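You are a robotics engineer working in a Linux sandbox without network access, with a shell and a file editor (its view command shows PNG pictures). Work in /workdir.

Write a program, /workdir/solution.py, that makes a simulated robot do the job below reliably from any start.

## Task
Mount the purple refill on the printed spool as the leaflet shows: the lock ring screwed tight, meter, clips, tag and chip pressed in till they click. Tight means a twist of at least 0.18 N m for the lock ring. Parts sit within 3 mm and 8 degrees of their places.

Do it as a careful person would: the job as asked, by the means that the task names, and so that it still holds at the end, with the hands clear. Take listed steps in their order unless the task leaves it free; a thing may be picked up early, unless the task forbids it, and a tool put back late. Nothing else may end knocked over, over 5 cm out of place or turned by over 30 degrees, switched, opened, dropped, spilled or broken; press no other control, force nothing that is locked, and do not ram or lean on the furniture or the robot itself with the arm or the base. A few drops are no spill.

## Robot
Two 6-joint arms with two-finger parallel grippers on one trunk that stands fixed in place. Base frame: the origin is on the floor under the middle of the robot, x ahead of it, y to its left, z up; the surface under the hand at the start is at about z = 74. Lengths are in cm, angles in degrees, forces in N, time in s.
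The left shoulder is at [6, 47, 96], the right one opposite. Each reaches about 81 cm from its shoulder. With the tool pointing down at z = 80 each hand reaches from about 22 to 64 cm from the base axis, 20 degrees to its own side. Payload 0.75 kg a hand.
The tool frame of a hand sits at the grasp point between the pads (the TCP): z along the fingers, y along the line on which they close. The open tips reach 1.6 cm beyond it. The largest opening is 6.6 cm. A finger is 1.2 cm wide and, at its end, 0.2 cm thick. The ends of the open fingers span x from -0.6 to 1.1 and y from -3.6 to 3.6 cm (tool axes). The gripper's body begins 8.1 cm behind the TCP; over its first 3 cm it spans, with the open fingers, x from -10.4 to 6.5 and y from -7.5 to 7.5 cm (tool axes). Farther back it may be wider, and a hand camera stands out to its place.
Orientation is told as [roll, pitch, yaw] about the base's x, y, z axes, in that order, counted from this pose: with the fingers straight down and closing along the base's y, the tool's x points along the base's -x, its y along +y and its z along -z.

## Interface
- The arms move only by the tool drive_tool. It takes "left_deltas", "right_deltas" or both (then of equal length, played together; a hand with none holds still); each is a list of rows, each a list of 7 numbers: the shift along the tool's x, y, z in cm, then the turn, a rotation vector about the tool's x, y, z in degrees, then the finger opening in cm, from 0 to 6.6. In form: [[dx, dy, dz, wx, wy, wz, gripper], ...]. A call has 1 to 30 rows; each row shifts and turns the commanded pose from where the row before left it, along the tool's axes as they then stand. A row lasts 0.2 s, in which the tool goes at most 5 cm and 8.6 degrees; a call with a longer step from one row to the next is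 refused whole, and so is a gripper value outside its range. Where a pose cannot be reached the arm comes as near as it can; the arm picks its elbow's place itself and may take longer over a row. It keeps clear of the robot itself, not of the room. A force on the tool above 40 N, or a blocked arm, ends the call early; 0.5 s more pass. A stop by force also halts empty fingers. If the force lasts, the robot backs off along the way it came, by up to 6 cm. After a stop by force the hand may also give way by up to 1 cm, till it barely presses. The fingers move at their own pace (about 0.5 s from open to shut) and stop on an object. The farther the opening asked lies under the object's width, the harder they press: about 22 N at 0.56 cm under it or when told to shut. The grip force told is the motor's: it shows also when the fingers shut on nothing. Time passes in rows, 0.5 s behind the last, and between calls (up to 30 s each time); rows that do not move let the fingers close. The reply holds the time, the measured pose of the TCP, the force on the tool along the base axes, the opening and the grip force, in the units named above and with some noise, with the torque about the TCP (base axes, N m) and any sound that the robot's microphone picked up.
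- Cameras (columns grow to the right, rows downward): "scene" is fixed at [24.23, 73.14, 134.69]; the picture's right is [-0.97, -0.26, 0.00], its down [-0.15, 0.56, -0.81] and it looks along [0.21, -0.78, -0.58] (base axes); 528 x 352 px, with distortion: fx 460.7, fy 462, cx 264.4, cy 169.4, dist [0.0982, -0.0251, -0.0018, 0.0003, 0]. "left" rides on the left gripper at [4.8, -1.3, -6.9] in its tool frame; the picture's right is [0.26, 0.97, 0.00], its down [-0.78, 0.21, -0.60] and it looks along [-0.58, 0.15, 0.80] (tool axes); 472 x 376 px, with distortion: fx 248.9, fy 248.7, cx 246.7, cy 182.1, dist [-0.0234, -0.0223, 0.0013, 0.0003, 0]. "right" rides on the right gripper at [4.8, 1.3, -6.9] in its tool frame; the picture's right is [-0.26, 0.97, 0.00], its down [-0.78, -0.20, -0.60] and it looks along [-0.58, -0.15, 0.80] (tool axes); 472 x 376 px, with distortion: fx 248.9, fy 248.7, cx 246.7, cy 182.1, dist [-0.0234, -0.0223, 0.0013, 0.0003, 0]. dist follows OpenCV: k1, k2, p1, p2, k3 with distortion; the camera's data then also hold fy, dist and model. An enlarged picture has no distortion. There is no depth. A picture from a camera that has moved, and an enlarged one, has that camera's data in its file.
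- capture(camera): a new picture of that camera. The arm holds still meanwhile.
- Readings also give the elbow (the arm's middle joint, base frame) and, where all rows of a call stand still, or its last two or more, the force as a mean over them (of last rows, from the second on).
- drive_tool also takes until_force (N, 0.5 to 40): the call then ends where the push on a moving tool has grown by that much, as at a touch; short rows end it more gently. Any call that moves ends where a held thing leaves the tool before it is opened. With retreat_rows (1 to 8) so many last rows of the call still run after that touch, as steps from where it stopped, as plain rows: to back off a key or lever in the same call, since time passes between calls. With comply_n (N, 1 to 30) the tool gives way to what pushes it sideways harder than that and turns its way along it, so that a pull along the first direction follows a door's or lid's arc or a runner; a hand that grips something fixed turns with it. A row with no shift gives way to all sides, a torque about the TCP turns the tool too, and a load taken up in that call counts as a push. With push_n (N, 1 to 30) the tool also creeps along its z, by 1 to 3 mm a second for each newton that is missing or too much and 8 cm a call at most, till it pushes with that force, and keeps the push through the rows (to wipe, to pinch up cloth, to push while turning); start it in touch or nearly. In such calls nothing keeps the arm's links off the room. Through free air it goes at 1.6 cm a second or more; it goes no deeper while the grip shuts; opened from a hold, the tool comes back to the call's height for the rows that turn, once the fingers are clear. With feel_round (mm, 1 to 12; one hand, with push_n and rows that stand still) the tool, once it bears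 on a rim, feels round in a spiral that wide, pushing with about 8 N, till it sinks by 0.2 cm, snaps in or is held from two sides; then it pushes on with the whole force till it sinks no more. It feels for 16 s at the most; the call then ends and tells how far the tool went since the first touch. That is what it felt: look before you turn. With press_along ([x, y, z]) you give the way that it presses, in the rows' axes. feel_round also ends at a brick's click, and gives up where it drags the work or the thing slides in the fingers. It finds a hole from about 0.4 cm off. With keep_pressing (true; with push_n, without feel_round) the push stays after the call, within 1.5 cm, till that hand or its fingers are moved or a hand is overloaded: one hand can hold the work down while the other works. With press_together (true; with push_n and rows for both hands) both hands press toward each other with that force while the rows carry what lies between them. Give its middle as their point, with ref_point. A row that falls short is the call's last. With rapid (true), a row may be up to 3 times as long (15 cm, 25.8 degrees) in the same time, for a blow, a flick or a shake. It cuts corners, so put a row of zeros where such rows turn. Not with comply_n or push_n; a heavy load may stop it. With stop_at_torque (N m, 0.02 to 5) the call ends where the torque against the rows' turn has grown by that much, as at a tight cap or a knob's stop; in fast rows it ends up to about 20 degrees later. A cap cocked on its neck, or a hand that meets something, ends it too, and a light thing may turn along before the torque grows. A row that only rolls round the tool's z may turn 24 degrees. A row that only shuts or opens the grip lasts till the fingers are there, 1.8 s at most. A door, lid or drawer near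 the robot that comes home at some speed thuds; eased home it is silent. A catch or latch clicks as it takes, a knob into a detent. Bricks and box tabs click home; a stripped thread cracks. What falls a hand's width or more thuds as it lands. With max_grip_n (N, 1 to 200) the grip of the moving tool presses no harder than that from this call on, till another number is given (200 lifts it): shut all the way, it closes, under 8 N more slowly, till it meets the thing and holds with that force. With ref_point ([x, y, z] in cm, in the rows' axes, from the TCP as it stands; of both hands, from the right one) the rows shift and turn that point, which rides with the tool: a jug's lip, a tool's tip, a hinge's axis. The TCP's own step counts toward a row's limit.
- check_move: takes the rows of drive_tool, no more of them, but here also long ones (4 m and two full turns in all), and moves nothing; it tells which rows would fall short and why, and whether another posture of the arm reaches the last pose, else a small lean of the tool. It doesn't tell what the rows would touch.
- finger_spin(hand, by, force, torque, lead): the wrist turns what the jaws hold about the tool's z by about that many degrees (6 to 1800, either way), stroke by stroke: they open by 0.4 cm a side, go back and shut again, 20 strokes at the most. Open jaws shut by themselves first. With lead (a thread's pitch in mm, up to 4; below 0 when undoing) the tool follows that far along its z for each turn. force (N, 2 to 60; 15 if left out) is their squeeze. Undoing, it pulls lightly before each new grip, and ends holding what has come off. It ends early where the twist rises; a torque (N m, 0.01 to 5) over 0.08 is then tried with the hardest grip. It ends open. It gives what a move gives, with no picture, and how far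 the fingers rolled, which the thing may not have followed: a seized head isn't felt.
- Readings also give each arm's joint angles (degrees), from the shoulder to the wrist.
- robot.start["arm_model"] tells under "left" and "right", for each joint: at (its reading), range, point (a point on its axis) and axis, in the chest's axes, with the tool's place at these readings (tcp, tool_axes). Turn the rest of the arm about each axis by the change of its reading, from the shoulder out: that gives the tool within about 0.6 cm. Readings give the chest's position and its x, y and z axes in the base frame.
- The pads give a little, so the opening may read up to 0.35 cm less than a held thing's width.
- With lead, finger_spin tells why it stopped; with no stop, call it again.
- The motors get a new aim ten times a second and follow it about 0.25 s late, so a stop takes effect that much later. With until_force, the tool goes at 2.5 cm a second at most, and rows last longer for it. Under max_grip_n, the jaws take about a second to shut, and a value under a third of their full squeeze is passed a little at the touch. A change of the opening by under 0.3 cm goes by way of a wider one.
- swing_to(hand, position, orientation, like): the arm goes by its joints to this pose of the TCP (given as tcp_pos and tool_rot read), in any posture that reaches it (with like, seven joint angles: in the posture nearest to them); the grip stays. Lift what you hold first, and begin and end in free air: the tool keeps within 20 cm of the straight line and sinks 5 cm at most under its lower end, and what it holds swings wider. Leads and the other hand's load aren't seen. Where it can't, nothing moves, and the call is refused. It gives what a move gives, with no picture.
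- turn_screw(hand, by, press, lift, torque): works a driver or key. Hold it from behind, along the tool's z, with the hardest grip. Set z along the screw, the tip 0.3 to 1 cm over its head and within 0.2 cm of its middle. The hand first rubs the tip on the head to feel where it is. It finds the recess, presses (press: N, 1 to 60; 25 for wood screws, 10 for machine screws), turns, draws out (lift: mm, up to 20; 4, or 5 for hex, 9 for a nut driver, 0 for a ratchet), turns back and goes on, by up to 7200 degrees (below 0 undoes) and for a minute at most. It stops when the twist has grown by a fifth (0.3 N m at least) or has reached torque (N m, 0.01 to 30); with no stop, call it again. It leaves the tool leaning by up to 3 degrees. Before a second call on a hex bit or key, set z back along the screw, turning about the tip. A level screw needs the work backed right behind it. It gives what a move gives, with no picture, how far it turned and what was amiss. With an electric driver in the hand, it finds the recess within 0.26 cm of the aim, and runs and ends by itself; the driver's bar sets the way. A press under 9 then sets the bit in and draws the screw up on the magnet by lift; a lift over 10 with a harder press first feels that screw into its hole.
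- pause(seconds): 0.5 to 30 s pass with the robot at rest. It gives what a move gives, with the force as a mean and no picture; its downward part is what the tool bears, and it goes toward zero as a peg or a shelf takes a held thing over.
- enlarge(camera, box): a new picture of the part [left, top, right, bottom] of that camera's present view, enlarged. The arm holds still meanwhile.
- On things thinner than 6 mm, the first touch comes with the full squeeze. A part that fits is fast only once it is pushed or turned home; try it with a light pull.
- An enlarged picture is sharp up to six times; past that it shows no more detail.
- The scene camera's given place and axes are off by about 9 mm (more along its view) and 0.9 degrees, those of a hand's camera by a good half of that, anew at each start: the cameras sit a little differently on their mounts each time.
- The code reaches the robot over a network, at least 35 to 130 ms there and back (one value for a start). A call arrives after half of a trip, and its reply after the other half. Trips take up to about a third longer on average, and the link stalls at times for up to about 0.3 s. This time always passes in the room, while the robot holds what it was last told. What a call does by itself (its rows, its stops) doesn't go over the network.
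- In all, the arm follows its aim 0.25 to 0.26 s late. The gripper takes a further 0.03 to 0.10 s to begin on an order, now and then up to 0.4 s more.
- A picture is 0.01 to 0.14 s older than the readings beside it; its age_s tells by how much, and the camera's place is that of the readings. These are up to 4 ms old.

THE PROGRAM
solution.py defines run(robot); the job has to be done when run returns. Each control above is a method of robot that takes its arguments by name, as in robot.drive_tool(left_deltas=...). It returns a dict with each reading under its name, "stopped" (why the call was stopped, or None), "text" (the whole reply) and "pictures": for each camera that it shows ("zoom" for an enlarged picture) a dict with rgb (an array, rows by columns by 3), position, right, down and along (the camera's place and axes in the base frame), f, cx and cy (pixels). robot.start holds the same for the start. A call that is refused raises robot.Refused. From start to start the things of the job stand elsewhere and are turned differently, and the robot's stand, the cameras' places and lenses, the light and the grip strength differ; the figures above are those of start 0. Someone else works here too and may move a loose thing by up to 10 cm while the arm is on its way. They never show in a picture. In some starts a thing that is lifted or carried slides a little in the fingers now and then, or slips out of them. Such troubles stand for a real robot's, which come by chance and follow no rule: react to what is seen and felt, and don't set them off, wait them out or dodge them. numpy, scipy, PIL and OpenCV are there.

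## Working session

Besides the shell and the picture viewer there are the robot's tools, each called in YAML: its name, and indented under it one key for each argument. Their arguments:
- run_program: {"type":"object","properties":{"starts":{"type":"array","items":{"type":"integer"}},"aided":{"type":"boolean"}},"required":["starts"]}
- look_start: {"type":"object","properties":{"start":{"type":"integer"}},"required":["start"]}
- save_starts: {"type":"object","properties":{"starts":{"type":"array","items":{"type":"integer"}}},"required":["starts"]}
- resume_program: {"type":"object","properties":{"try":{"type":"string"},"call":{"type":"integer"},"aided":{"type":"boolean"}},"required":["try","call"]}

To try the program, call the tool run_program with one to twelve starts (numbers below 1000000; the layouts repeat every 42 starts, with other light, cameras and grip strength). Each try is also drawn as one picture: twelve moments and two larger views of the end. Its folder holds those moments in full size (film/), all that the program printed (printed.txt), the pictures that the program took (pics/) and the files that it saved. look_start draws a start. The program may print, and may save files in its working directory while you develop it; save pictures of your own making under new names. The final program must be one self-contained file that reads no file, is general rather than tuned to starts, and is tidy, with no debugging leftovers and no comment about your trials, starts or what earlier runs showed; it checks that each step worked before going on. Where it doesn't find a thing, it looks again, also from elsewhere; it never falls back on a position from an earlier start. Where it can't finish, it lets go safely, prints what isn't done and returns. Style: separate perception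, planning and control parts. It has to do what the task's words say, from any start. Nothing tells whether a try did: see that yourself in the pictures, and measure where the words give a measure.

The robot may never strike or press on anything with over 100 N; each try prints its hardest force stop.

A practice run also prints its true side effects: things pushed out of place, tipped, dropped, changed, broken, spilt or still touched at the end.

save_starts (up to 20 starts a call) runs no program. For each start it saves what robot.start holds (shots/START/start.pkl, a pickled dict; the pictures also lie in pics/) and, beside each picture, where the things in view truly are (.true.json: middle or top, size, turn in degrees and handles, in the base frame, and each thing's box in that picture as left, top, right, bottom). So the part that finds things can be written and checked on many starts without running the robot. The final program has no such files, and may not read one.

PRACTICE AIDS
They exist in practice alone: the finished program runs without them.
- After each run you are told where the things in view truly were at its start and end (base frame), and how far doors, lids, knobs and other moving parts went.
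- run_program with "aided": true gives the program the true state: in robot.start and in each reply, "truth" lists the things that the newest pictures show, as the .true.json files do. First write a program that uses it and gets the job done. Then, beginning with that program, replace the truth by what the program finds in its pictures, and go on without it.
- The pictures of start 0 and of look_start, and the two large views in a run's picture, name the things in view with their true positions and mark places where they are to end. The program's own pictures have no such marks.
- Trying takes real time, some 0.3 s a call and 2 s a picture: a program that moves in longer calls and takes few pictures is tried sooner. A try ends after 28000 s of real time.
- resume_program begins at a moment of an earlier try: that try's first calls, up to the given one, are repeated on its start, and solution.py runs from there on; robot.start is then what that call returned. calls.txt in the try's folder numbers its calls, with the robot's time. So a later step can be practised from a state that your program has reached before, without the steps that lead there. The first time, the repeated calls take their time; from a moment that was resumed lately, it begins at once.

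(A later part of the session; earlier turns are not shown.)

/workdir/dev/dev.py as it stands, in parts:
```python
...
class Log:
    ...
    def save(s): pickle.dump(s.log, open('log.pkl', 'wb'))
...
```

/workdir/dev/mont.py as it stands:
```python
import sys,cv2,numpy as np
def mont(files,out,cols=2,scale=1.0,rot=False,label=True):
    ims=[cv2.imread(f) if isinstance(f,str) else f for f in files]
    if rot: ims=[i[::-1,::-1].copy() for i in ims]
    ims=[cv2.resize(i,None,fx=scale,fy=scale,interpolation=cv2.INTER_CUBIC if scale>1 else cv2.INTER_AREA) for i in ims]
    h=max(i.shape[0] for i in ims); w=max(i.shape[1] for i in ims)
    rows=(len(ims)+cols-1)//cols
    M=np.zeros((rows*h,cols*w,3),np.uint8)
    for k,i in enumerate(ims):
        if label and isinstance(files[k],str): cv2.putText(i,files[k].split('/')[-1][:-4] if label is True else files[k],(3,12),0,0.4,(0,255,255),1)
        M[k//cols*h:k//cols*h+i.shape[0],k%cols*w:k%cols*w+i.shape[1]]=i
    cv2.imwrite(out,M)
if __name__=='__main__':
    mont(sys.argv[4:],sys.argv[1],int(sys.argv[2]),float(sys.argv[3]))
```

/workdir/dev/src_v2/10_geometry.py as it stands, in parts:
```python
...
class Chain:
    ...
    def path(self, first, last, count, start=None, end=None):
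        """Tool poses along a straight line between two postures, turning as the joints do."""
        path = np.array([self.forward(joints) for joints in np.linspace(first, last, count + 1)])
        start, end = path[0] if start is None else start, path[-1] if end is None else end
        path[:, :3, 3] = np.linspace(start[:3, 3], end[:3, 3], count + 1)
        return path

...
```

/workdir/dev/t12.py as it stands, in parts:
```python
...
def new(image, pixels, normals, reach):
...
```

```bash
cd /workdir && cmp solution.py dev/final_v3.py && echo same && wc -l solution.py && ls runs | tail -15 && cat runs/056_start130/printed.txt | head -80
```

```text
same
2015 solution.py
055_start1
055_start39
055_start41
056_start103
056_start107
056_start112
056_start118
056_start120
056_start125
056_start130
056_start142
056_start151
056_start92
056_start94
056_start97
Done: the calibration.
Trouble with the hub: the hub is not where it was.
Done: the hub.
Done: the coil.
Done: the flange.
Done: the lock ring.
Trouble with screwing the lock ring tight: the lock ring does not get tight.
Done: screwing the lock ring tight.
Done: the pod.
Done: the meter.
Done: the clip.
Done: the clip.
Done: the tag.
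Done: the chip.
The refill is mounted.
```

```bash
cd /workdir && for s in 112 142 103; do echo "== $s"; cat runs/056_start$s/printed.txt | head -60; ls runs/056_start$s; done
```

```text
== 112
Done: the calibration.
Done: the hub.
Done: the coil.
Done: the flange.
Done: the lock ring.
Trouble with screwing the lock ring tight: the lock ring does not get tight.
Done: screwing the lock ring tight.
Done: the pod.
Done: the meter.
Done: the clip.
Done: the clip.
Done: the tag.
Done: the chip.
The refill is mounted.
calls.txt
film
film.png
pics
printed.txt
solution.py
== 142
Done: the calibration.
Trouble with the hub: the hub is not where it was.
Done: the hub.
Done: the coil.
Done: the flange.
Done: the lock ring.
Done: screwing the lock ring tight.
Trouble with the pod: the pod slipped out of the fingers.
Done: the pod.
Done: the meter.
Done: the clip.
Done: the clip.
Done: the tag.
Trouble with the chip: the chip does not go on.
Done: the chip.
The refill is mounted.
calls.txt
film
film.png
pics
printed.txt
solution.py
== 103
Done: the calibration.
Done: the hub.
Done: the coil.
Done: the flange.
Done: the lock ring.
Done: screwing the lock ring tight.
Done: the pod.
Done: the meter.
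Trouble with the clip: the clip is not where it was.
Done: the clip.
Done: the clip.
Done: the tag.
Done: the chip.
The refill is mounted.
calls.txt
film
film.png
pics
printed.txt
solution.py
```

View /workdir/runs/056_start142/film.png

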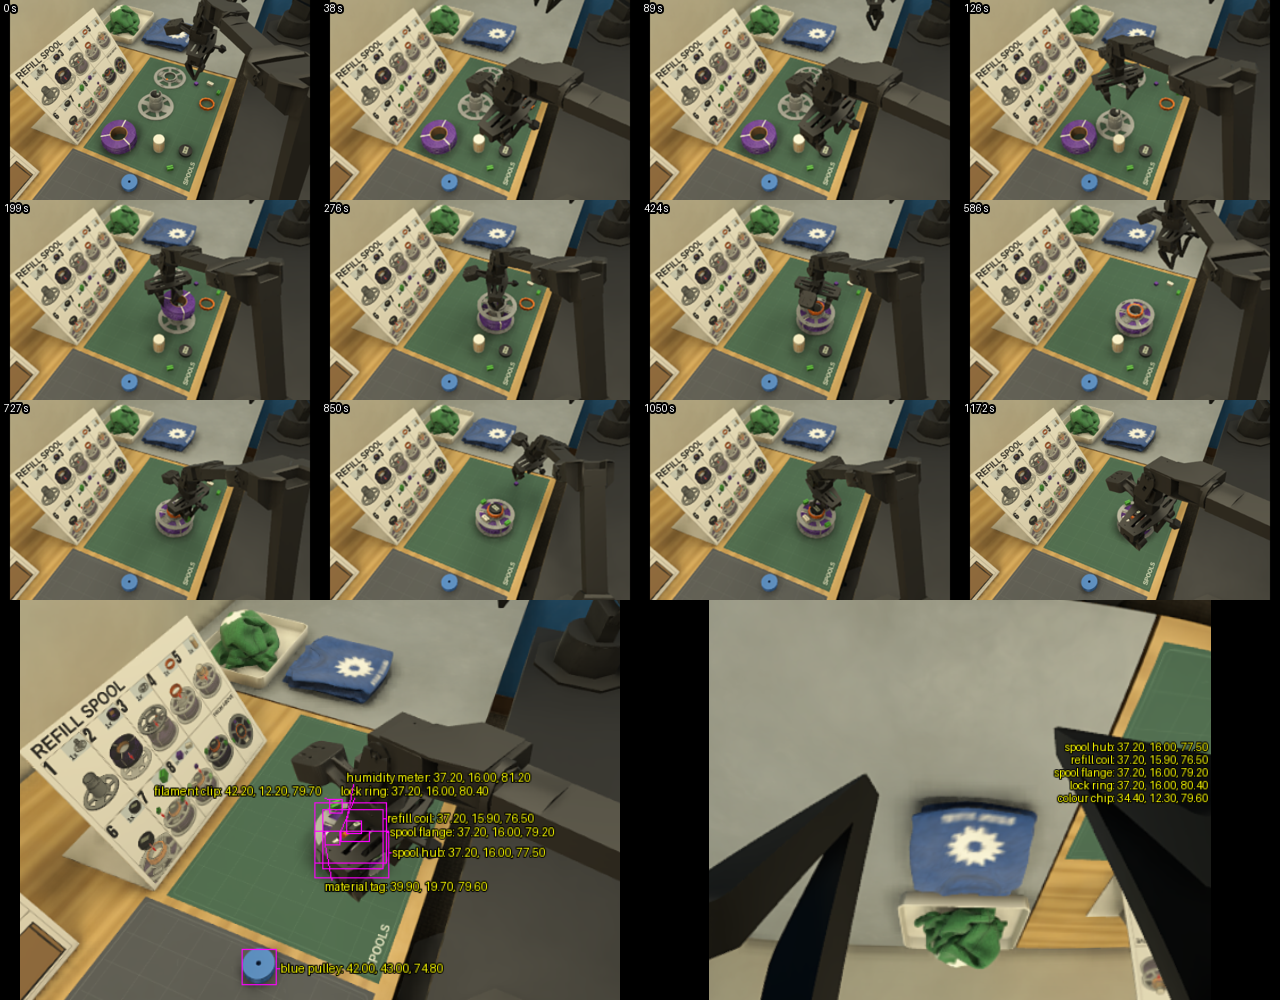

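View /workdir/runs/056_start103/film.png

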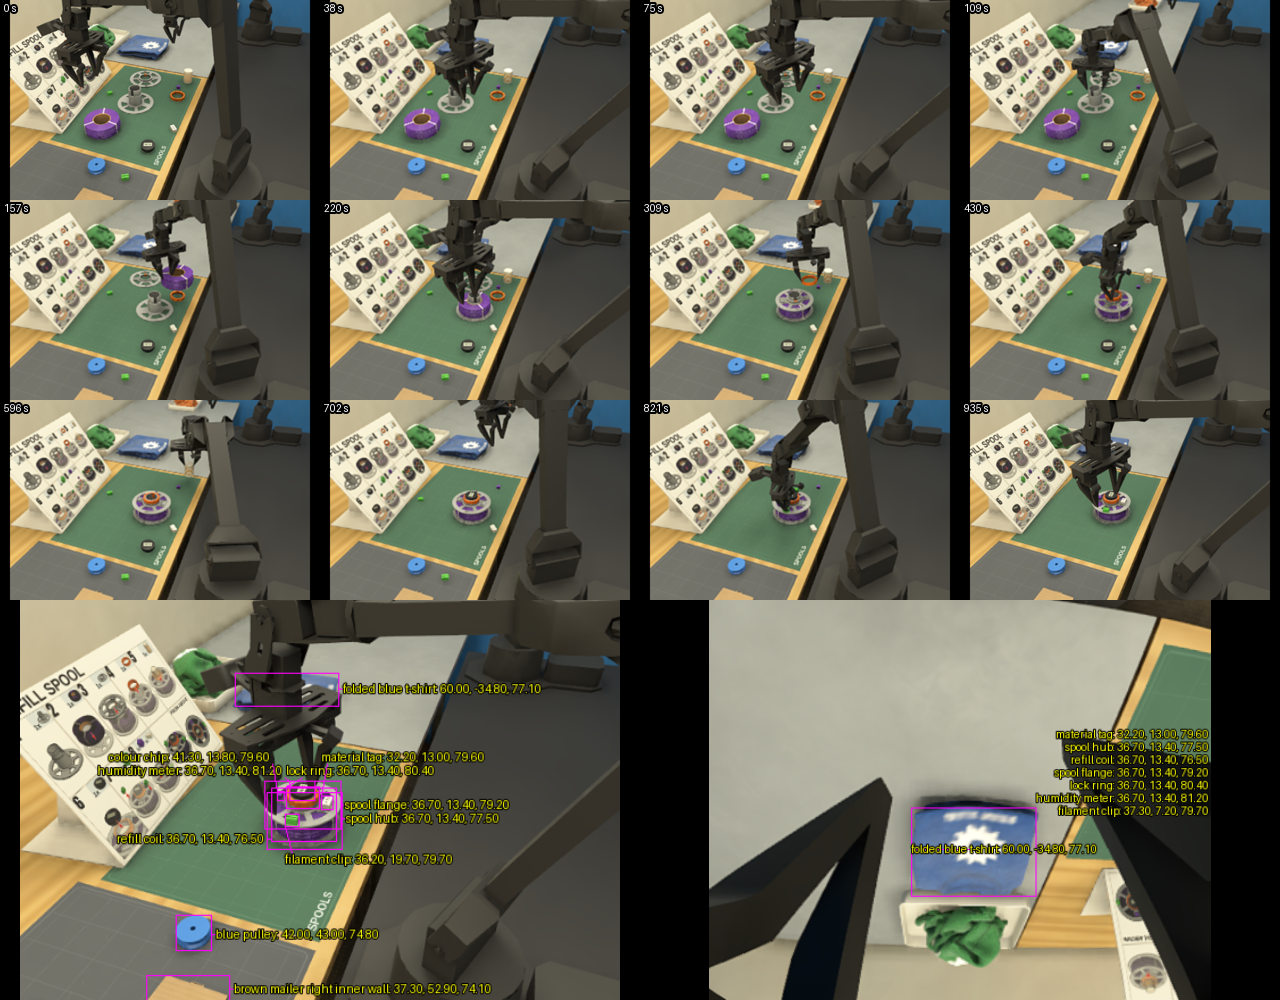

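```bash
cd /workdir && grep -n "finger_spin\|stop_at_torque" runs/056_start130/calls.txt | cut -c1-260 | head -40; echo; grep -n "finger_spin\|stop_at_torque" runs/056_start112/calls.txt | cut -c1-260 | head -40; grep -n "does not get tight" -B60 -A10 solution.py | sed -n 1,120p
```

```text
1951-        """Stand the hub where a hand can work on it from straight above."""
1952-        layout, hub = self.layout, self.layout.hub
1953-        self.survey(*(thing.part for thing in layout.loose))
1954-        site = choose_site(layout, self.arms)
1955-        self.make_room(hub, site)
1956-        if np.hypot(*(hub.place[:2, 3] - site)) > 0.1:
1957-            goals = [upright(*site, layout.table, yaw) for yaw in range(0, 360, 30)]
1958-            self.shift_thing(hub, self.hand_over(hub, goals, 4, 55))
1959-
1960-    def mount(self, seat):
1961-        layout, base = self.layout, self.layout.mounted(seat.base)
1962-        self.survey(seat.part)
1963-        require(layout.loose, seat.part)
1964-        layout.reserved = {layout.hub: layout.hub.place[:2, 3]}
1965-        goals = [base.place @ pose_on_base for pose_on_base in seat.poses()]
1966-        found = [thing for thing in layout.loose if thing.part is seat.part and thing.sure]
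1967-        thing = min(found, key=lambda thing: gap(thing.place, goals[0]))
1968-        transfer = self.hand_over(thing, [shift(z=seat.end) @ goal for goal in goals], seat.entry - seat.end + 3, 26)
1969-        hand, pose_on_base = self.hands[transfer.arm], inverse(base.place) @ shift(z=-seat.end) @ transfer.goal
1970-        hand.take(thing, transfer)
1971-        try:
1972-            hand.mount(seat, base, pose_on_base)
1973-        except Slip:
1974-            if seat.clicks or gap(hand.arm.tool, base.place) > PLATE_RADIUS:
1975-                raise
1976-        self.confirm(hand, thing, seat, base, pose_on_base)
1977-
1978-    def confirm(self, hand, thing, seat, base, pose_on_base):
1979-        """Count a part to the spool if it has clicked or is seen on its seat, from one side or another."""
1980-        layout = self.layout
1981-        if thing.part is RING:
1982-            pose_on_base = shift(z=0.85) @ pose_on_base
1983-        thing.place, thing.level, thing.fallen = base.place @ pose_on_base, base.level + pose_on_base[2, 3], False
1984-        layout.loose.remove(thing)
1985-        layout.spool.append(thing)
1986-        for side in (0, 70, -70):
1987-            with suppress(Trouble):
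1988-                hand.inspect_spool(side=side)
1989-                place = hand.check_seat(thing, base.place @ pose_on_base)
1990-                if thing.part is not FLANGE:
1991-                    thing.place = place
1992-                return
1993-        if not seat.clicks:
1994-            layout.spool.remove(thing)
1995-            layout.loose.append(thing)
1996-            thing.fallen = True
1997-            raise Trouble(f"the {thing.part.name} is not on its seat")
1998-
1999-    def tighten(self):
2000-        self.survey()
2001-        ring, flange = self.layout.mounted(RING), self.layout.mounted(FLANGE)
2002-        hand = self.spool_hand()
2003-        for _ in range(10):
2004-            tight = hand.turn_ring(ring)
2005-            height = max((inverse(flange.place) @ ring.place)[2, 3], RING_DOWN)
2006-            hand.inspect_spool(180)
2007-            ring.place = hand.check_seat(ring, flange.place @ shift(z=height))
2008-            ring.level = ring.place[2, 3] - self.layout.table
2009-            if tight and (inverse(flange.place) @ ring.place)[2, 3] < RING_DOWN + 0.4:
2010-                return
2011:        raise Trouble("the lock ring does not get tight")
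2012-
2013-
2014-def run(robot):
2015-    Job(robot).run()
```

```bash
cd /workdir && tail -5 runs/056_start142/calls.txt | cut -c1-300; echo; head -3 runs/056_start142/calls.txt | cut -c1-300; ls runs/056_start142/pics | wc -l; ls runs/056_start142/pics | head; cat /tmp/mont.py; sed -n 1860,1950p solution.py
```

```text
835 1168.6 s drive_tool
836 1168.7 s enlarge
837 1168.9 s enlarge
838 1170.2 s drive_tool
839 1172.2 s drive_tool

1 2.2 s drive_tool
2 3.5 s drive_tool
3 3.6 s enlarge
502
000_left.json
000_left.png
000_right.json
000_right.png
000_scene.json
000_scene.png
003_zoom.json
003_zoom.png
004_zoom.json
004_zoom.png
import sys,glob,json,os
from PIL import Image, ImageDraw
run=sys.argv[1]; lo,hi=int(sys.argv[2]),int(sys.argv[3])
calls=[l.split() for l in open(run+'/calls.txt')]
en=[(int(c[0]),c[1]) for c in calls if c[3]=='enlarge']
pics=sorted(glob.glob(run+'/pics/*_zoom.png'),key=lambda p:int(os.path.basename(p).split('_')[0]))
print(len(en),len(pics))
sel=[(c,t,p) for (c,t),p in zip(en,pics) if lo<=c<=hi]
W,H=320,255; n=5
im=Image.new('RGB',(W*n,H*((len(sel)+n-1)//n)))
for i,(c,t,p) in enumerate(sel):
    a=Image.open(p).convert('RGB').resize((W,H)); d=ImageDraw.Draw(a); d.text((3,3),f"call {c} t={t} {os.path.basename(p)}",fill=(255,255,0))
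    im.paste(a,((i%n)*W,(i//n)*H))
    j=json.load(open(p[:-4]+'.json')); print(c,t,os.path.basename(p),[round(x,1) for x in j['position']],[round(x,2) for x in j['along']])
im.save(sys.argv[4])
            elif hand.held:
                hand.put_down()
        self.layout.obstacles.clear()

    def retrieve_fallen(self):
        """Look for the parts that have fallen, and stand those on the table that lie tipped, askew or on others."""
        things = self.layout.in_sight()
        for thing in [thing for thing in things if thing.fallen]:
            thing.level = 0.0
            self.scout.survey(things, [other.part for other in things if other.part is thing.part])
            if thing.sure and thing.part in RIGHTING:
                self.shift_thing(thing, self.hand_over(thing, righting_goals(self.layout, thing), 4, 55))
                self.layout.doubt_all()
            elif thing.level:
                self.set_aside(thing)
                self.layout.doubt_all()

    def clear_hands(self):
        for arm, hand in self.hands.items():
            arm.grip = WIDE_OPEN
            hand.park()

    def survey(self, *parts):
        """Make sure of where the spool is, and look for these loose parts if they are in doubt."""
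        layout, top = self.layout, self.layout.mounted(HUB, COIL, FLANGE)
        was_sure = top.sure
        self.retrieve_fallen()
        self.scout.survey(layout.in_sight(), [top.part, *parts])
        require([top], top.part)
        if not was_sure and top is not layout.hub:
            self.spool_hand().inspect_spool(180)

    def hand_for(self, arm):
        self.scout.clear_for(self.hands[arm])
        return self.hands[arm]

    def nearest_arm(self, spot):
        return min(self.arms, key=lambda arm: np.hypot(*(spot - arm.chain.shoulder[:2])))

    def spool_hand(self):
        return self.hand_for(self.nearest_arm(self.layout.hub.middle[:2]))

    def feasible(self, thing, plan):
        """The best transfer that `plan` makes with a planner and that the robot can carry out, or None."""
        for _ in range(12):
            transfer = plan(Planner(self.layout, self.arms, thing))
            if transfer is None:
                break
            arm = self.hand_for(transfer.arm).arm
            tools = transfer.tool_for(thing.place), transfer.goal @ transfer.grasp
            barred = [(arm, tool, np.inf) for tool in tools if not arm.can_reach(tool)]
            if not barred:
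                return transfer
            self.layout.shunned += barred
        return None

    def shift_thing(self, thing, transfer):
        hand = self.hands[transfer.arm]
        hand.take(thing, transfer)
        hand.put_down(transfer.goal)

    def set_aside(self, thing):
        """Move a thing to a free spot, if possible to one where the hand that works on the spool can take it."""
        worker = self.nearest_arm(self.layout.reserved[self.layout.hub])
        onward = {arm: 0 if arm is worker else 3 for arm in self.arms}
        transfer = self.feasible(thing, lambda planner: planner.relay(onward)[0])
        if transfer is None:
            raise Trouble(f"there is no way to move the {thing.part.name}")
        self.shift_thing(thing, transfer)

    def make_room(self, thing, spot):
        self.layout.reserved[thing] = spot
        for other in self.layout.in_the_way(thing, spot):
            self.set_aside(other)

    def hand_over(self, thing, goals, rise, steepest):
        """Pass a thing on until a hand can bring it to one of the goals; returns that last transfer."""
        for _ in range(4):
            transfer = self.feasible(thing, lambda planner: planner.plan(goals, rise, steepest))
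            if transfer is None:
                transfer = Planner(self.layout.without_small_things(), self.arms, thing).plan(goals, rise, steepest)
                if transfer is None:
                    break
                self.make_room(thing, transfer.goal[:2, 3])
            elif transfer.final:
                return transfer
            else:
                self.shift_thing(thing, transfer)
        raise Trouble(f"no hand can bring the {thing.part.name} to its place")

    def stand_hub(self):
```

```bash
cd /workdir && grep -n "def turn_ring" -A75 solution.py; grep -n "POD" solution.py | head -20
```

```text
1642:    def turn_ring(self, ring):
1643-        """Take the ring anew and screw it down as far as the wrist turns; returns whether it is tight."""
1644-        arm, grip = self.arm, RING.grips[0]
1645-        ring.place = upright(*ring.place[:3, 3], yaw_of(ring.place))
1646-        heading = round(wrap(outward(arm, ring.middle) + 140 - yaw_of(ring.place)) / 30) * 30
1647-        self.grab(ring, Transfer(arm, grip, grasp_pose(RING, grip, heading, 0) @ shift(x=TIP[0]), ring.place))
1648-        clockwise = -np.sign(arm.chain.axes[5, 2])
1649-        rest, push, twists = arm.aim.copy(), 4, [0, 0]
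1650-        self.check(arm.lean(push, rest))
1651-        while min(twists[-2:]) < self.TIGHT and rest[5] * clockwise < np.radians(135):
1652-            rest[5] += clockwise * np.radians(15 if twists[-1] > 0.12 else 30)
1653-            self.check(arm.lean(push, rest, 3.0))
1654-            twists.append(arm.twist)
1655-            if 0.12 < arm.twist < self.TIGHT + 0.03:
1656-                push = min(push + 4, 24)
1657-        rest[5] = arm.joints[5]
1658-        self.check(arm.steer([(rest, 0.5)]))
1659-        self.release()
1660-        return min(twists[-2:]) >= self.TIGHT
1661-
1662-
1663-# ======================================================================
1664-# Control: looking over the table, and calibrating the arms.
1665-# ======================================================================
1666-
1667-def require(things, *parts):
1668-    for part in parts:
1669-        if not any(thing.part is part and thing.sure for thing in things):
1670-            raise Trouble(f"the {part.name} is nowhere to be seen")
1671-
1672-
1673-class Scout:
1674-    """Finds things with the cameras of both hands."""
1675-
1676-    # x, y, height over the table, heading, tilt
1677-    STATIONS = {"left": ((29, 10, 29, -10, -8), (42, 12, 28, -10, 12), (42, 36, 29, -10, 12), (28, 36, 30, -10, -8)),
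1678-                "right": ((29, -12, 29, 10, -8), (42, -12, 28, 10, 12))}
1679-    DETOURS = (np.eye(4), shift(2, 6, -3) @ turn("z", 35), shift(2, -6, -3) @ turn("z", -35))
1680-    # distance from the shoulder, swing round it, height over the table, heading
1681-    POSTURES = ((40, 0, 30, 0), (50, -12, 18, 50), (54, 0, 16, 100), (50, 12, 18, -50), (40, 16, 20, -30),
1682-                (30, 0, 28, 0), (40, -16, 20, 30), (46, 0, 22, -90))
1683-
1684-    def __init__(self, hands, layout):
1685-        self.hands, self.layout = hands, layout
1686-        self.calibrated = False
1687-
1688-    def overviews(self, detour):
1689-        """Go from station to station, giving the hand and its picture at each."""
1690-        for hand in self.hands:
1691-            self.clear_for(hand)
1692-            for x, y, height, heading, tilt in self.STATIONS[hand.arm.hand]:
1693-                hand.arm.grip = WIDE_OPEN
1694-                station = shift(x, y, self.layout.table + height) @ detour @ tool_down(heading, tilt)
1695-                hand.travel(drawn_in(hand.arm, station))
1696-                yield hand, hand.arm.photograph()
1697-
1698-    def clear_for(self, hand):
1699-        for other in self.hands:
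1700-            if other is not hand:
1701-                other.park()
1702-
1703-    def survey(self, things, wanted):
1704-        """Look over the table for the things in doubt; again and from elsewhere while a wanted part hides."""
1705-        ground, with_ground = False, self.calibrated and not len(self.layout.spots)
1706-        for faint, detour in product((False, True), self.DETOURS):
1707-            if not Counter(wanted) - Counter(thing.part for thing in things if thing.sure):
1708-                return
1709-            for hand, picture in self.overviews(detour):
1710-                ground = ground | ground_in(picture, self.layout.table)
1711-                for thing in things:
1712-                    self.look_for(hand, picture, thing, faint)
1713-                if all(thing.sure for thing in things) and not with_ground:
1714-                    return
1715-            if with_ground:
1716-                self.layout.set_ground(*ground)
1717-
565:    eye = apply(inverse(POD_AXIS), eye)
570:    return [(any_colour, placed(POD_AXIS, edge))]
608:POD = Part("pod", pod_edges, ((0, 1.85, 0, 5.7),), 0, Mark(pale, 5.6, 1.2, 2.5, 0.35), (Grip(ANY_WAY, 3.7, 4.6),))
609:POD_AXIS = shift(z=1.85) @ turn("y", 90)
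610:TIPPED_POD = Part("tipped pod", tipped_pod_edges, ((0, 3.0, 0, 3.7),), 180, Mark(pale, 1.85, 0.9, 4.2, 0.35),
627:FALLEN_SHAPES = ((POD, TIPPED_POD), (METER, FLIPPED_METER))
628:RIGHTING = {TIPPED_POD: [shift(z=POD.height / 2) @ turn("y", end) @ inverse(POD_AXIS) for end in (0, 180)],
633:                 POD: replace(POD, edges=fixed_edges((pale, arc(1.745, 5.7))))}
654:    Seat(POD, HUB, (0, 0, 0.4), 6.7, 2.4),
1399:    DEPTH_DOUBT = {RING: 0.5, POD: 0.9}
```

```bash
cd /workdir && awk '$2>560 && $2<690' runs/056_start142/calls.txt | sed -n '1p;$p'; lo=$(awk '$2>560' runs/056_start142/calls.txt | head -1 | cut -d' ' -f1); hi=$(awk '$2<690' runs/056_start142/calls.txt | tail -1 | cut -d' ' -f1); python3 /tmp/mont.py runs/056_start142 $lo $hi /tmp/x142.png | tail -70 | head -5; python3 -c "
from PIL import Image; print(Image.open('/tmp/x142.png').size)"
```

```text
410 560.6 s drive_tool
519 687.3 s drive_tool
248 248
415 566.2 462_zoom.png [32.3, 18.9, 100.4] [0.5, -0.29, -0.82]
416 566.5 463_zoom.png [32.3, 18.9, 100.4] [0.5, -0.29, -0.82]
420 569.4 467_zoom.png [33.4, 29.9, 93.1] [0.56, -0.16, -0.82]
424 572.3 471_zoom.png [34.6, 29.1, 89.6] [0.56, -0.14, -0.82]
(1600, 2040)
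```

View /tmp/x142.png

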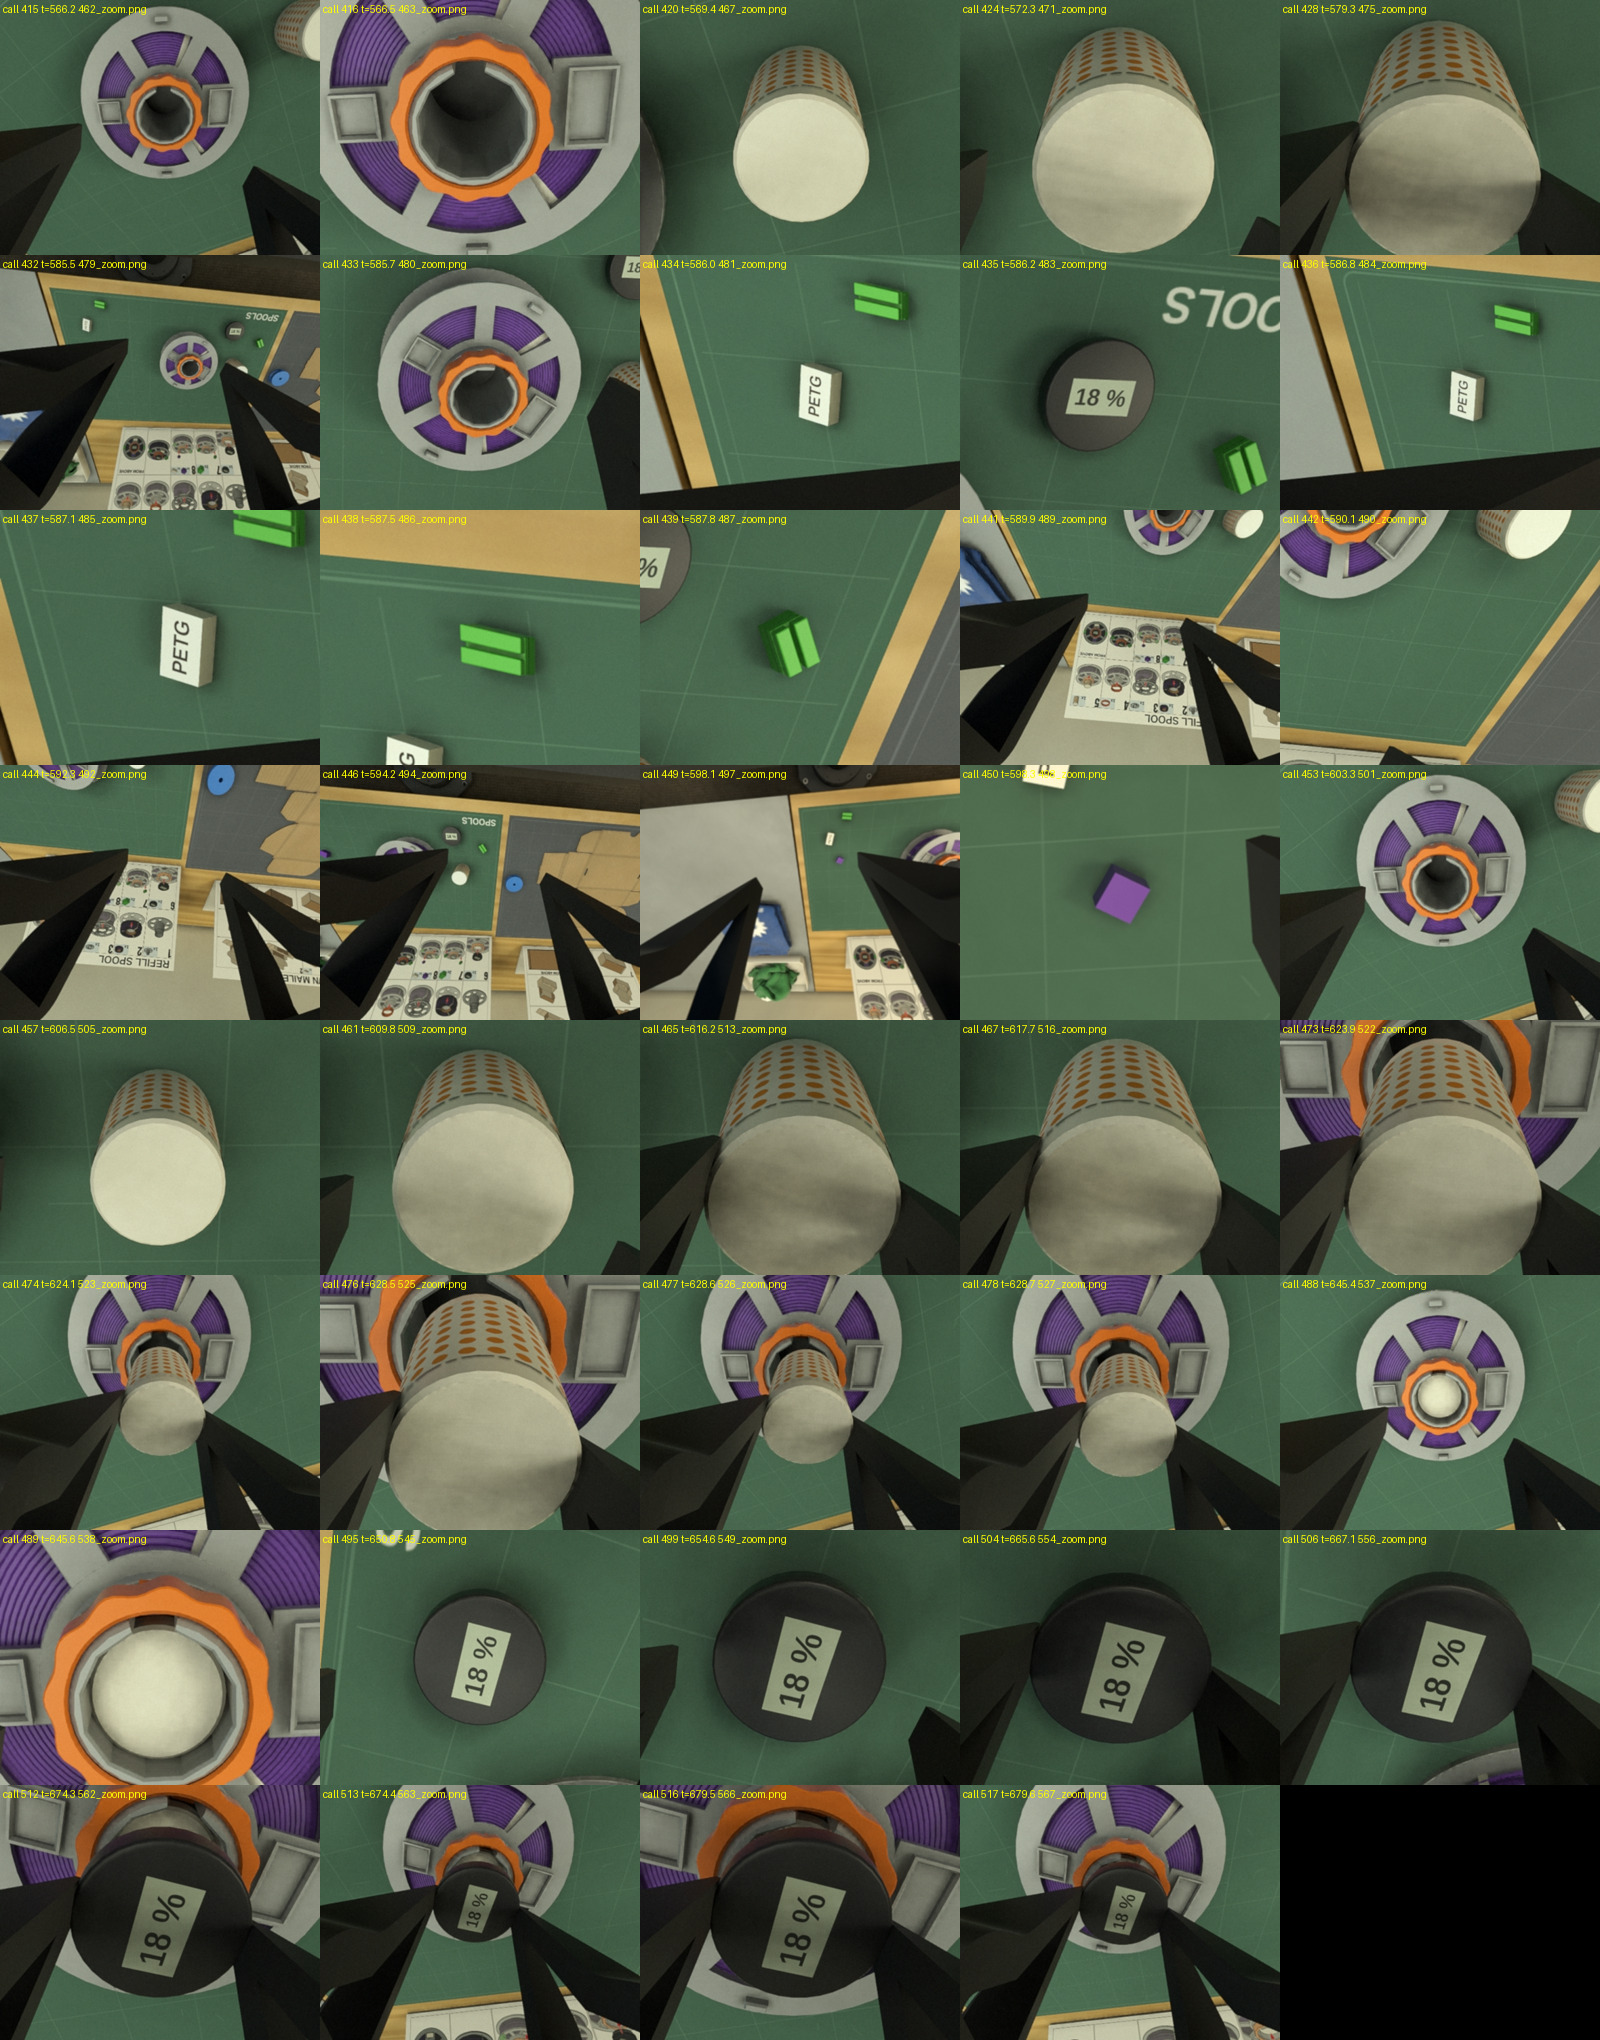

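```bash
cd /workdir && cat > /tmp/mont2.py <<'E'
import sys,glob,json,os
from PIL import Image, ImageDraw
run=sys.argv[1]; lo,hi=float(sys.argv[2]),float(sys.argv[3]); step=int(sys.argv[5])
calls=[l.split() for l in open(run+'/calls.txt')]
en=[(int(c[0]),float(c[1])) for c in calls if c[3]=='enlarge']
pics=sorted(glob.glob(run+'/pics/*_zoom.png'),key=lambda p:int(os.path.basename(p).split('_')[0]))
sel=[(c,t,p) for (c,t),p in zip(en,pics) if lo<=t<=hi][::step]
W,H=240,191; n=7
im=Image.new('RGB',(W*n,H*((len(sel)+n-1)//n)))
for i,(c,t,p) in enumerate(sel):
    a=Image.open(p).convert('RGB').resize((W,H)); d=ImageDraw.Draw(a); d.text((3,3),f"call {c} t={t}",fill=(255,255,0))
    im.paste(a,((i%n)*W,(i//n)*H))
print(len(sel)); im.save(sys.argv[4])
E
tail -1 runs/056_start130/calls.txt; python3 /tmp/mont2.py runs/056_start130 300 800 /tmp/x130.png 2; python3 /tmp/mont2.py runs/056_start103 575 660 /tmp/x103.png 1
```

```text
946 1299.3 s drive_tool
24
17
```

View /tmp/x130.png

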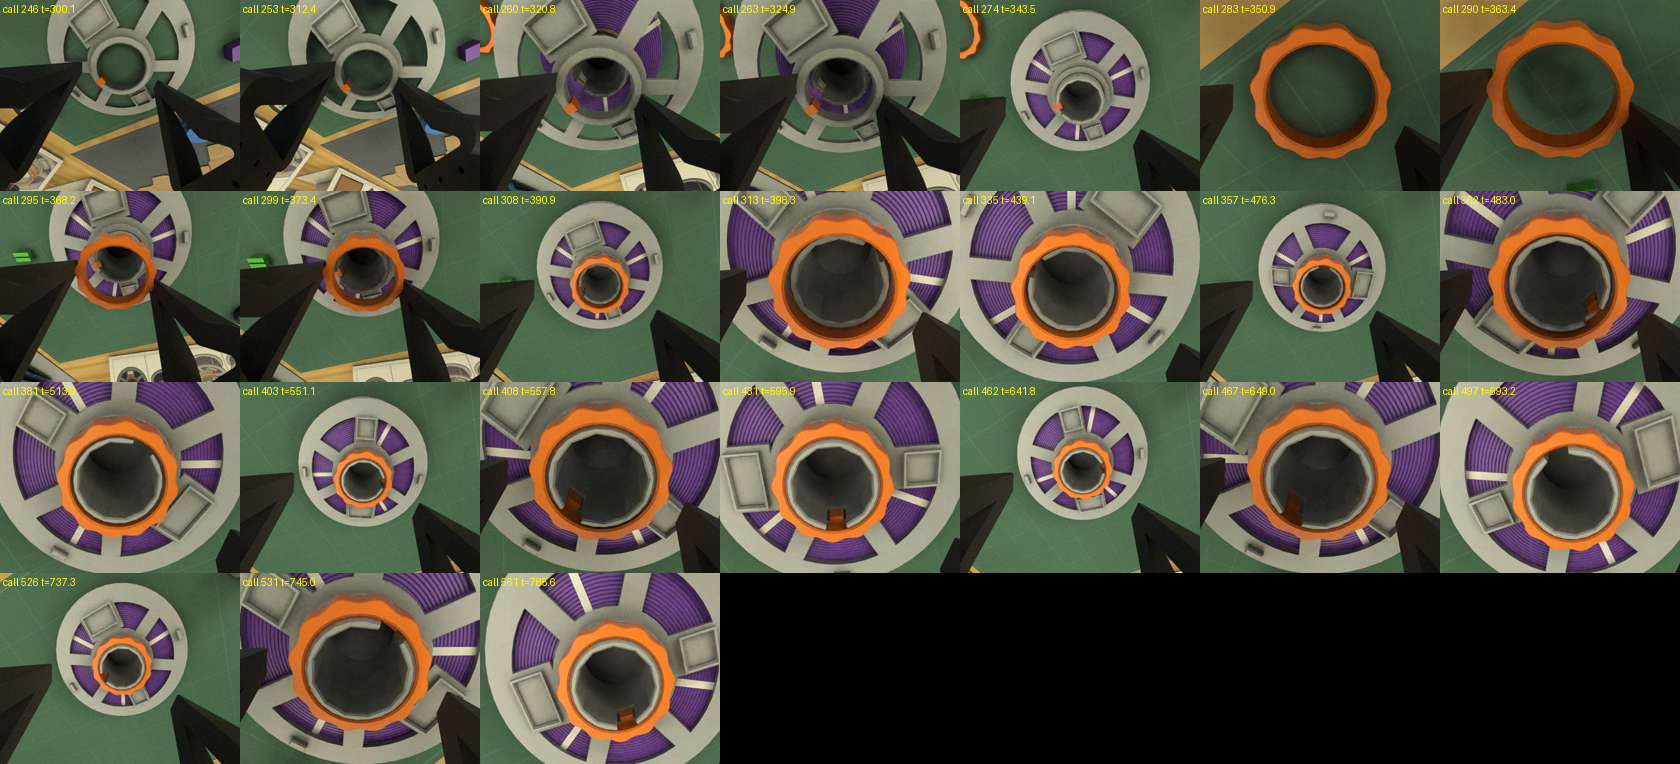

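View /tmp/x103.png

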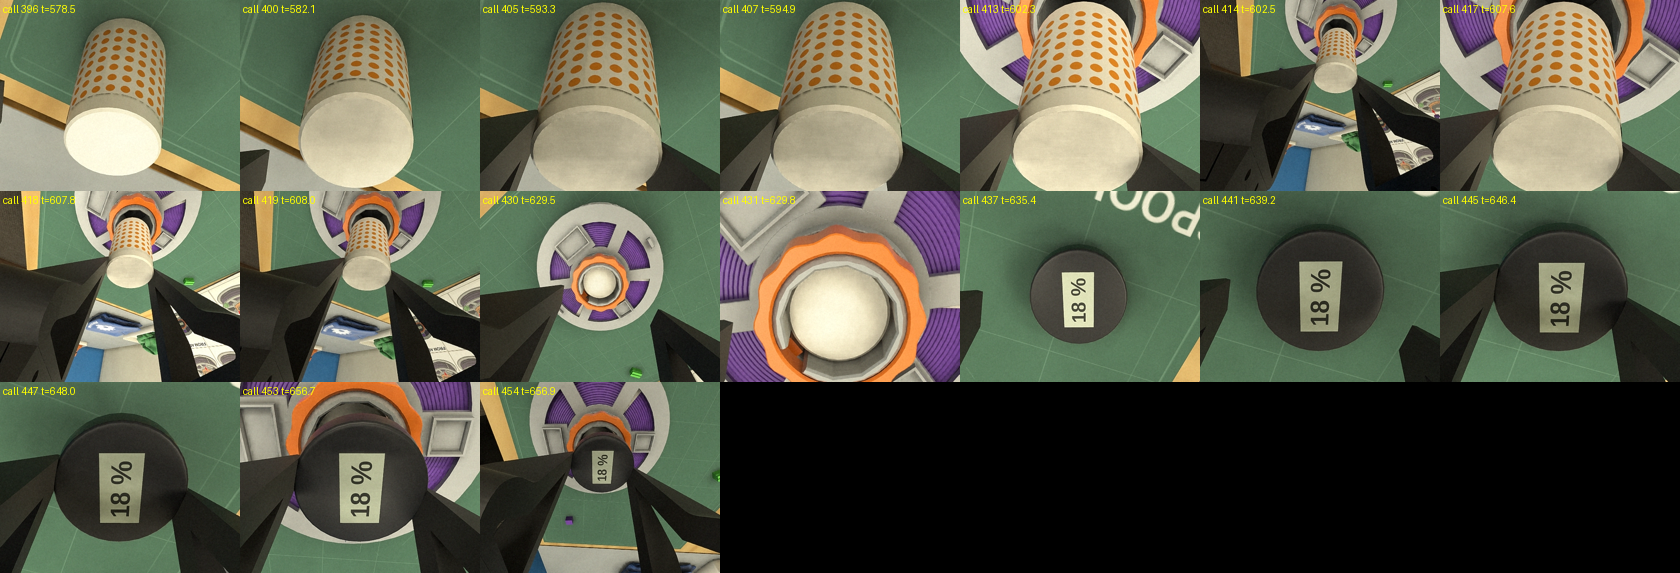

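```bash
cd /workdir && grep -l "does not get tight" runs/*/printed.txt; sed -n 1805,1862p solution.py; grep -n "TIGHT\b" solution.py; grep -n "def lean" -A32 solution.py; grep -n "def twist" -B1 -A8 solution.py
```

```text
runs/056_start112/printed.txt
runs/056_start130/printed.txt
            calibration.solve()

    def sight_plate(self, calibration, hand, plate, reach):
        if view_of(self.layout, hand.arm, hand.arm.tool, plate) > IN_VIEW:
            picture = hand.picture_of(plate, reach)
            fit = find_free(picture, plate.part, plate.place, reach, 15)
            if fit.is_clear(TELLING):
                calibration.add_sighting(picture, plate, fit.place)


# ======================================================================
# Control: the job, step by step.
# ======================================================================

class Job:
    ATTEMPTS = 6

    def __init__(self, robot):
        self.robot, self.layout = robot, Layout()
        self.arms = [Arm(robot, hand) for hand in HANDS]
        self.hands = {arm: Hand(arm, self.layout) for arm in self.arms}
        self.scout = Scout(list(self.hands.values()), self.layout)

    def steps(self):
        yield "the calibration", self.scout.calibrate, ()
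        yield "the hub", self.stand_hub, ()
        for seat in SEATS:
            yield f"the {seat.part.name}", self.mount, (seat,)
            if seat.part is RING:
                yield "screwing the lock ring tight", self.tighten, ()

    def run(self):
        steps = list(self.steps())
        while steps and self.succeeds(*steps[0]):
            print(f"Done: {steps.pop(0)[0]}.")
        self.succeeds("clearing the hands", self.clear_hands, ())
        print("Not done: " + ", ".join(name for name, _, _ in steps) + "." if steps else "The refill is mounted.")

    def succeeds(self, name, step, arguments):
        """Try a step until it works; after any trouble the hands are freed and everything is looked for anew."""
        for _ in range(self.ATTEMPTS):
            try:
                self.free_hands()
                step(*arguments)
                return True
            except (Trouble, self.robot.Refused) as trouble:
                print(f"Trouble with {name}: {trouble}.")
                self.layout.doubt_all()
        return False

    def free_hands(self):
        """Set down what a hand still holds. Obstacles are then forgotten: the next look shows what is there."""
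        for hand in self.hands.values():
            if hand.held in self.layout.spool[1:]:
                hand.release()
            elif hand.held:
                hand.put_down()
        self.layout.obstacles.clear()
1398:    TIGHT = 0.33
1651:        while min(twists[-2:]) < self.TIGHT and rest[5] * clockwise < np.radians(135):
1655:            if 0.12 < arm.twist < self.TIGHT + 0.03:
1660:        return min(twists[-2:]) >= self.TIGHT
91:def lean_of(matrix):
92-    return np.degrees(np.arccos(np.clip(matrix[2, 2], -1, 1)))
93-
94-
95-def gap(a, b):
96-    """Distance between two poses, seen from above."""
97-    return np.hypot(*(a[:2, 3] - b[:2, 3]))
98-
99-
100-def tool_down(heading, tilt=0):
101-    """The tool pointing down, its camera looking along the heading and its fingers tilted that way."""
102-    return turn("z", heading) @ turn("y", 180 - tilt)
103-
104-
105-class Chain:
106-    """Kinematics of one arm."""
107-
108-    JOINTS = [0, 1, 3, 4, 5, 6]
109-    WRIST = 20.0
110-    STIFFNESS = np.array([43, 265, 227, 10, 37, 10])
111-    LEVER = np.array([1, 1, 1, WRIST, WRIST, WRIST])
112-
113-    def __init__(self, start, hand):
114-        model = start["arm_model"][hand]
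115-        chest = pose(orthonormal(np.transpose(start["chest axes"])), start["chest position"])
116-        self.rest = np.radians(model["at"])[self.JOINTS]
117-        self.points = apply(chest, model["point"])[self.JOINTS]
118-        axes = np.array(model["axis"])[self.JOINTS] @ chest[:3, :3].T
119-        self.axes = axes / np.linalg.norm(axes, axis=1)[:, None]
120-        self.rest_tool = chest @ pose(orthonormal(np.transpose(model["tool_axes"])), model["tcp"])
121-        self.shoulder = self.points[1]
122-
123-    def forward(self, joints, with_jacobian=False):
--
1344:    def lean(self, force, rest, pace=0.3):
1345-        """Press straight down with this force, by aiming past the resting aim as far as the joints give."""
1346-        give = self.chain.give(self.joints, [0, 0, -force])
1347-        return self.steer([(rest + give, pace)])
1348-
1349-    def set_grip(self, opening):
1350-        self.grip = opening
1351-        self.drive([np.zeros(6)])
1352-
1353-    def photograph(self, point=None, radius=None):
1354-        """An enlarged picture of the ball of this radius around a point, or else of the whole view."""
1355-        height, width = self.lens["rgb"].shape[:2]
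1356-        half = middle = np.array([width, height]) / 2
1357-        if point is not None:
1358-            x, y, depth = apply(inverse(self.tool @ self.mount), point)
1359-            slant = 1 + (x * x + y * y) / depth ** 2
1360-            half = half * np.clip(self.lens["f"] * radius * slant / depth / half[1], 1 / 6, 1)
1361-            middle = np.array([x, y]) / depth * self.lens["f"] + [self.lens["cx"], self.lens["cy"]]
1362-            middle = np.clip(middle, half, np.array([width, height]) - half)
1363-        box = [float(value) for value in np.r_[middle - half, middle + half]]
1364-        return Picture(self.call("enlarge", camera=self.hand, box=box)["pictures"]["zoom"], self)
1365-
1366-    def sight(self, rise=17):
1367-        """The camera's frame on the hand, turned so that its z axis passes above the fingers."""
1368-        return self.mount @ turn("x", rise)
1369-
1370-    def viewpoint(self, point, distance, axes):
1371-        """The tool pose with these axes that has the point in sight at this distance."""
1372-        return pose(axes[:3, :3], point - axes[:3, :3] @ apply(self.sight(), [0, 0, distance]))
1373-
1374-    def aimed(self, tool, point):
1375-        """The tool pose turned on the spot, as little as needed, to have the point in sight."""
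1376-        for _ in range(6):
```

```bash
cd /workdir && ls dev src; cat dev/build.sh; grep -il "twist" runs/*/printed.txt | tail -20
```

```text
dev:
all.py
build.sh
bump1.py
bump2.py
c1.py
c2.py
c3.py
cfg.py
dev.py
drop.py
drop2.py
drop3.py
e2.py
e3.py
e4.py
e5.py
explib.py
f1.py
f2.py
f3.py
f4.py
f5.py
final_v1.py
final_v2.py
final_v3.py
h1.py
h2.py
h3.py
h4.py
h5.py
h6.py
i1.py
j1.py
j2.py
j3.py
k1.py
k2.py
k3.py
k4.py
k5.py
l1.py
leaf.py
lib.py
look1.py
m1.py
m2.py
m3.py
m4.py
m5.py
m6.py
m7.py
miss1.py
mk.sh
mont.py
n.sh
n1.py
oldfe.py
p1.py
p2.py
p2.sh
p3.py
res1.py
s1.py
src_v1
src_v2
sub.py
sv.py
t.py
t1.py
t10.py
t11.py
t12.py
t13.py
t14.py
t15.py
t16.py
t17.py
t18.py
t19.py
t2.py
t20.py
t21.py
t22.py
t3.py
t4.py
t5.py
t6.py
t7.py
t8.py
t9.py
t_tmp.py
truths.py
undo1.py
undo2.py
vis0.py
x1.py
x10.py
x11.py
x2.py
x3.py
x4.py
x5.py
x6.py
x7.py
x8.py
x9.py

src:
00_head.py
10_geometry.py
15_constants.py
20_edges.py
25_models.py
27_finding.py
30_calibration.py
40_planning.py
50_arm.py
70_handling.py
80_job.py
#!/bin/bash
# build.sh [extra files]: src/*.py plus extras -> solution.py
cd /workdir; cat src/*.py "$@" > solution.py; python -m py_compile solution.py && rm -rf __pycache__
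```

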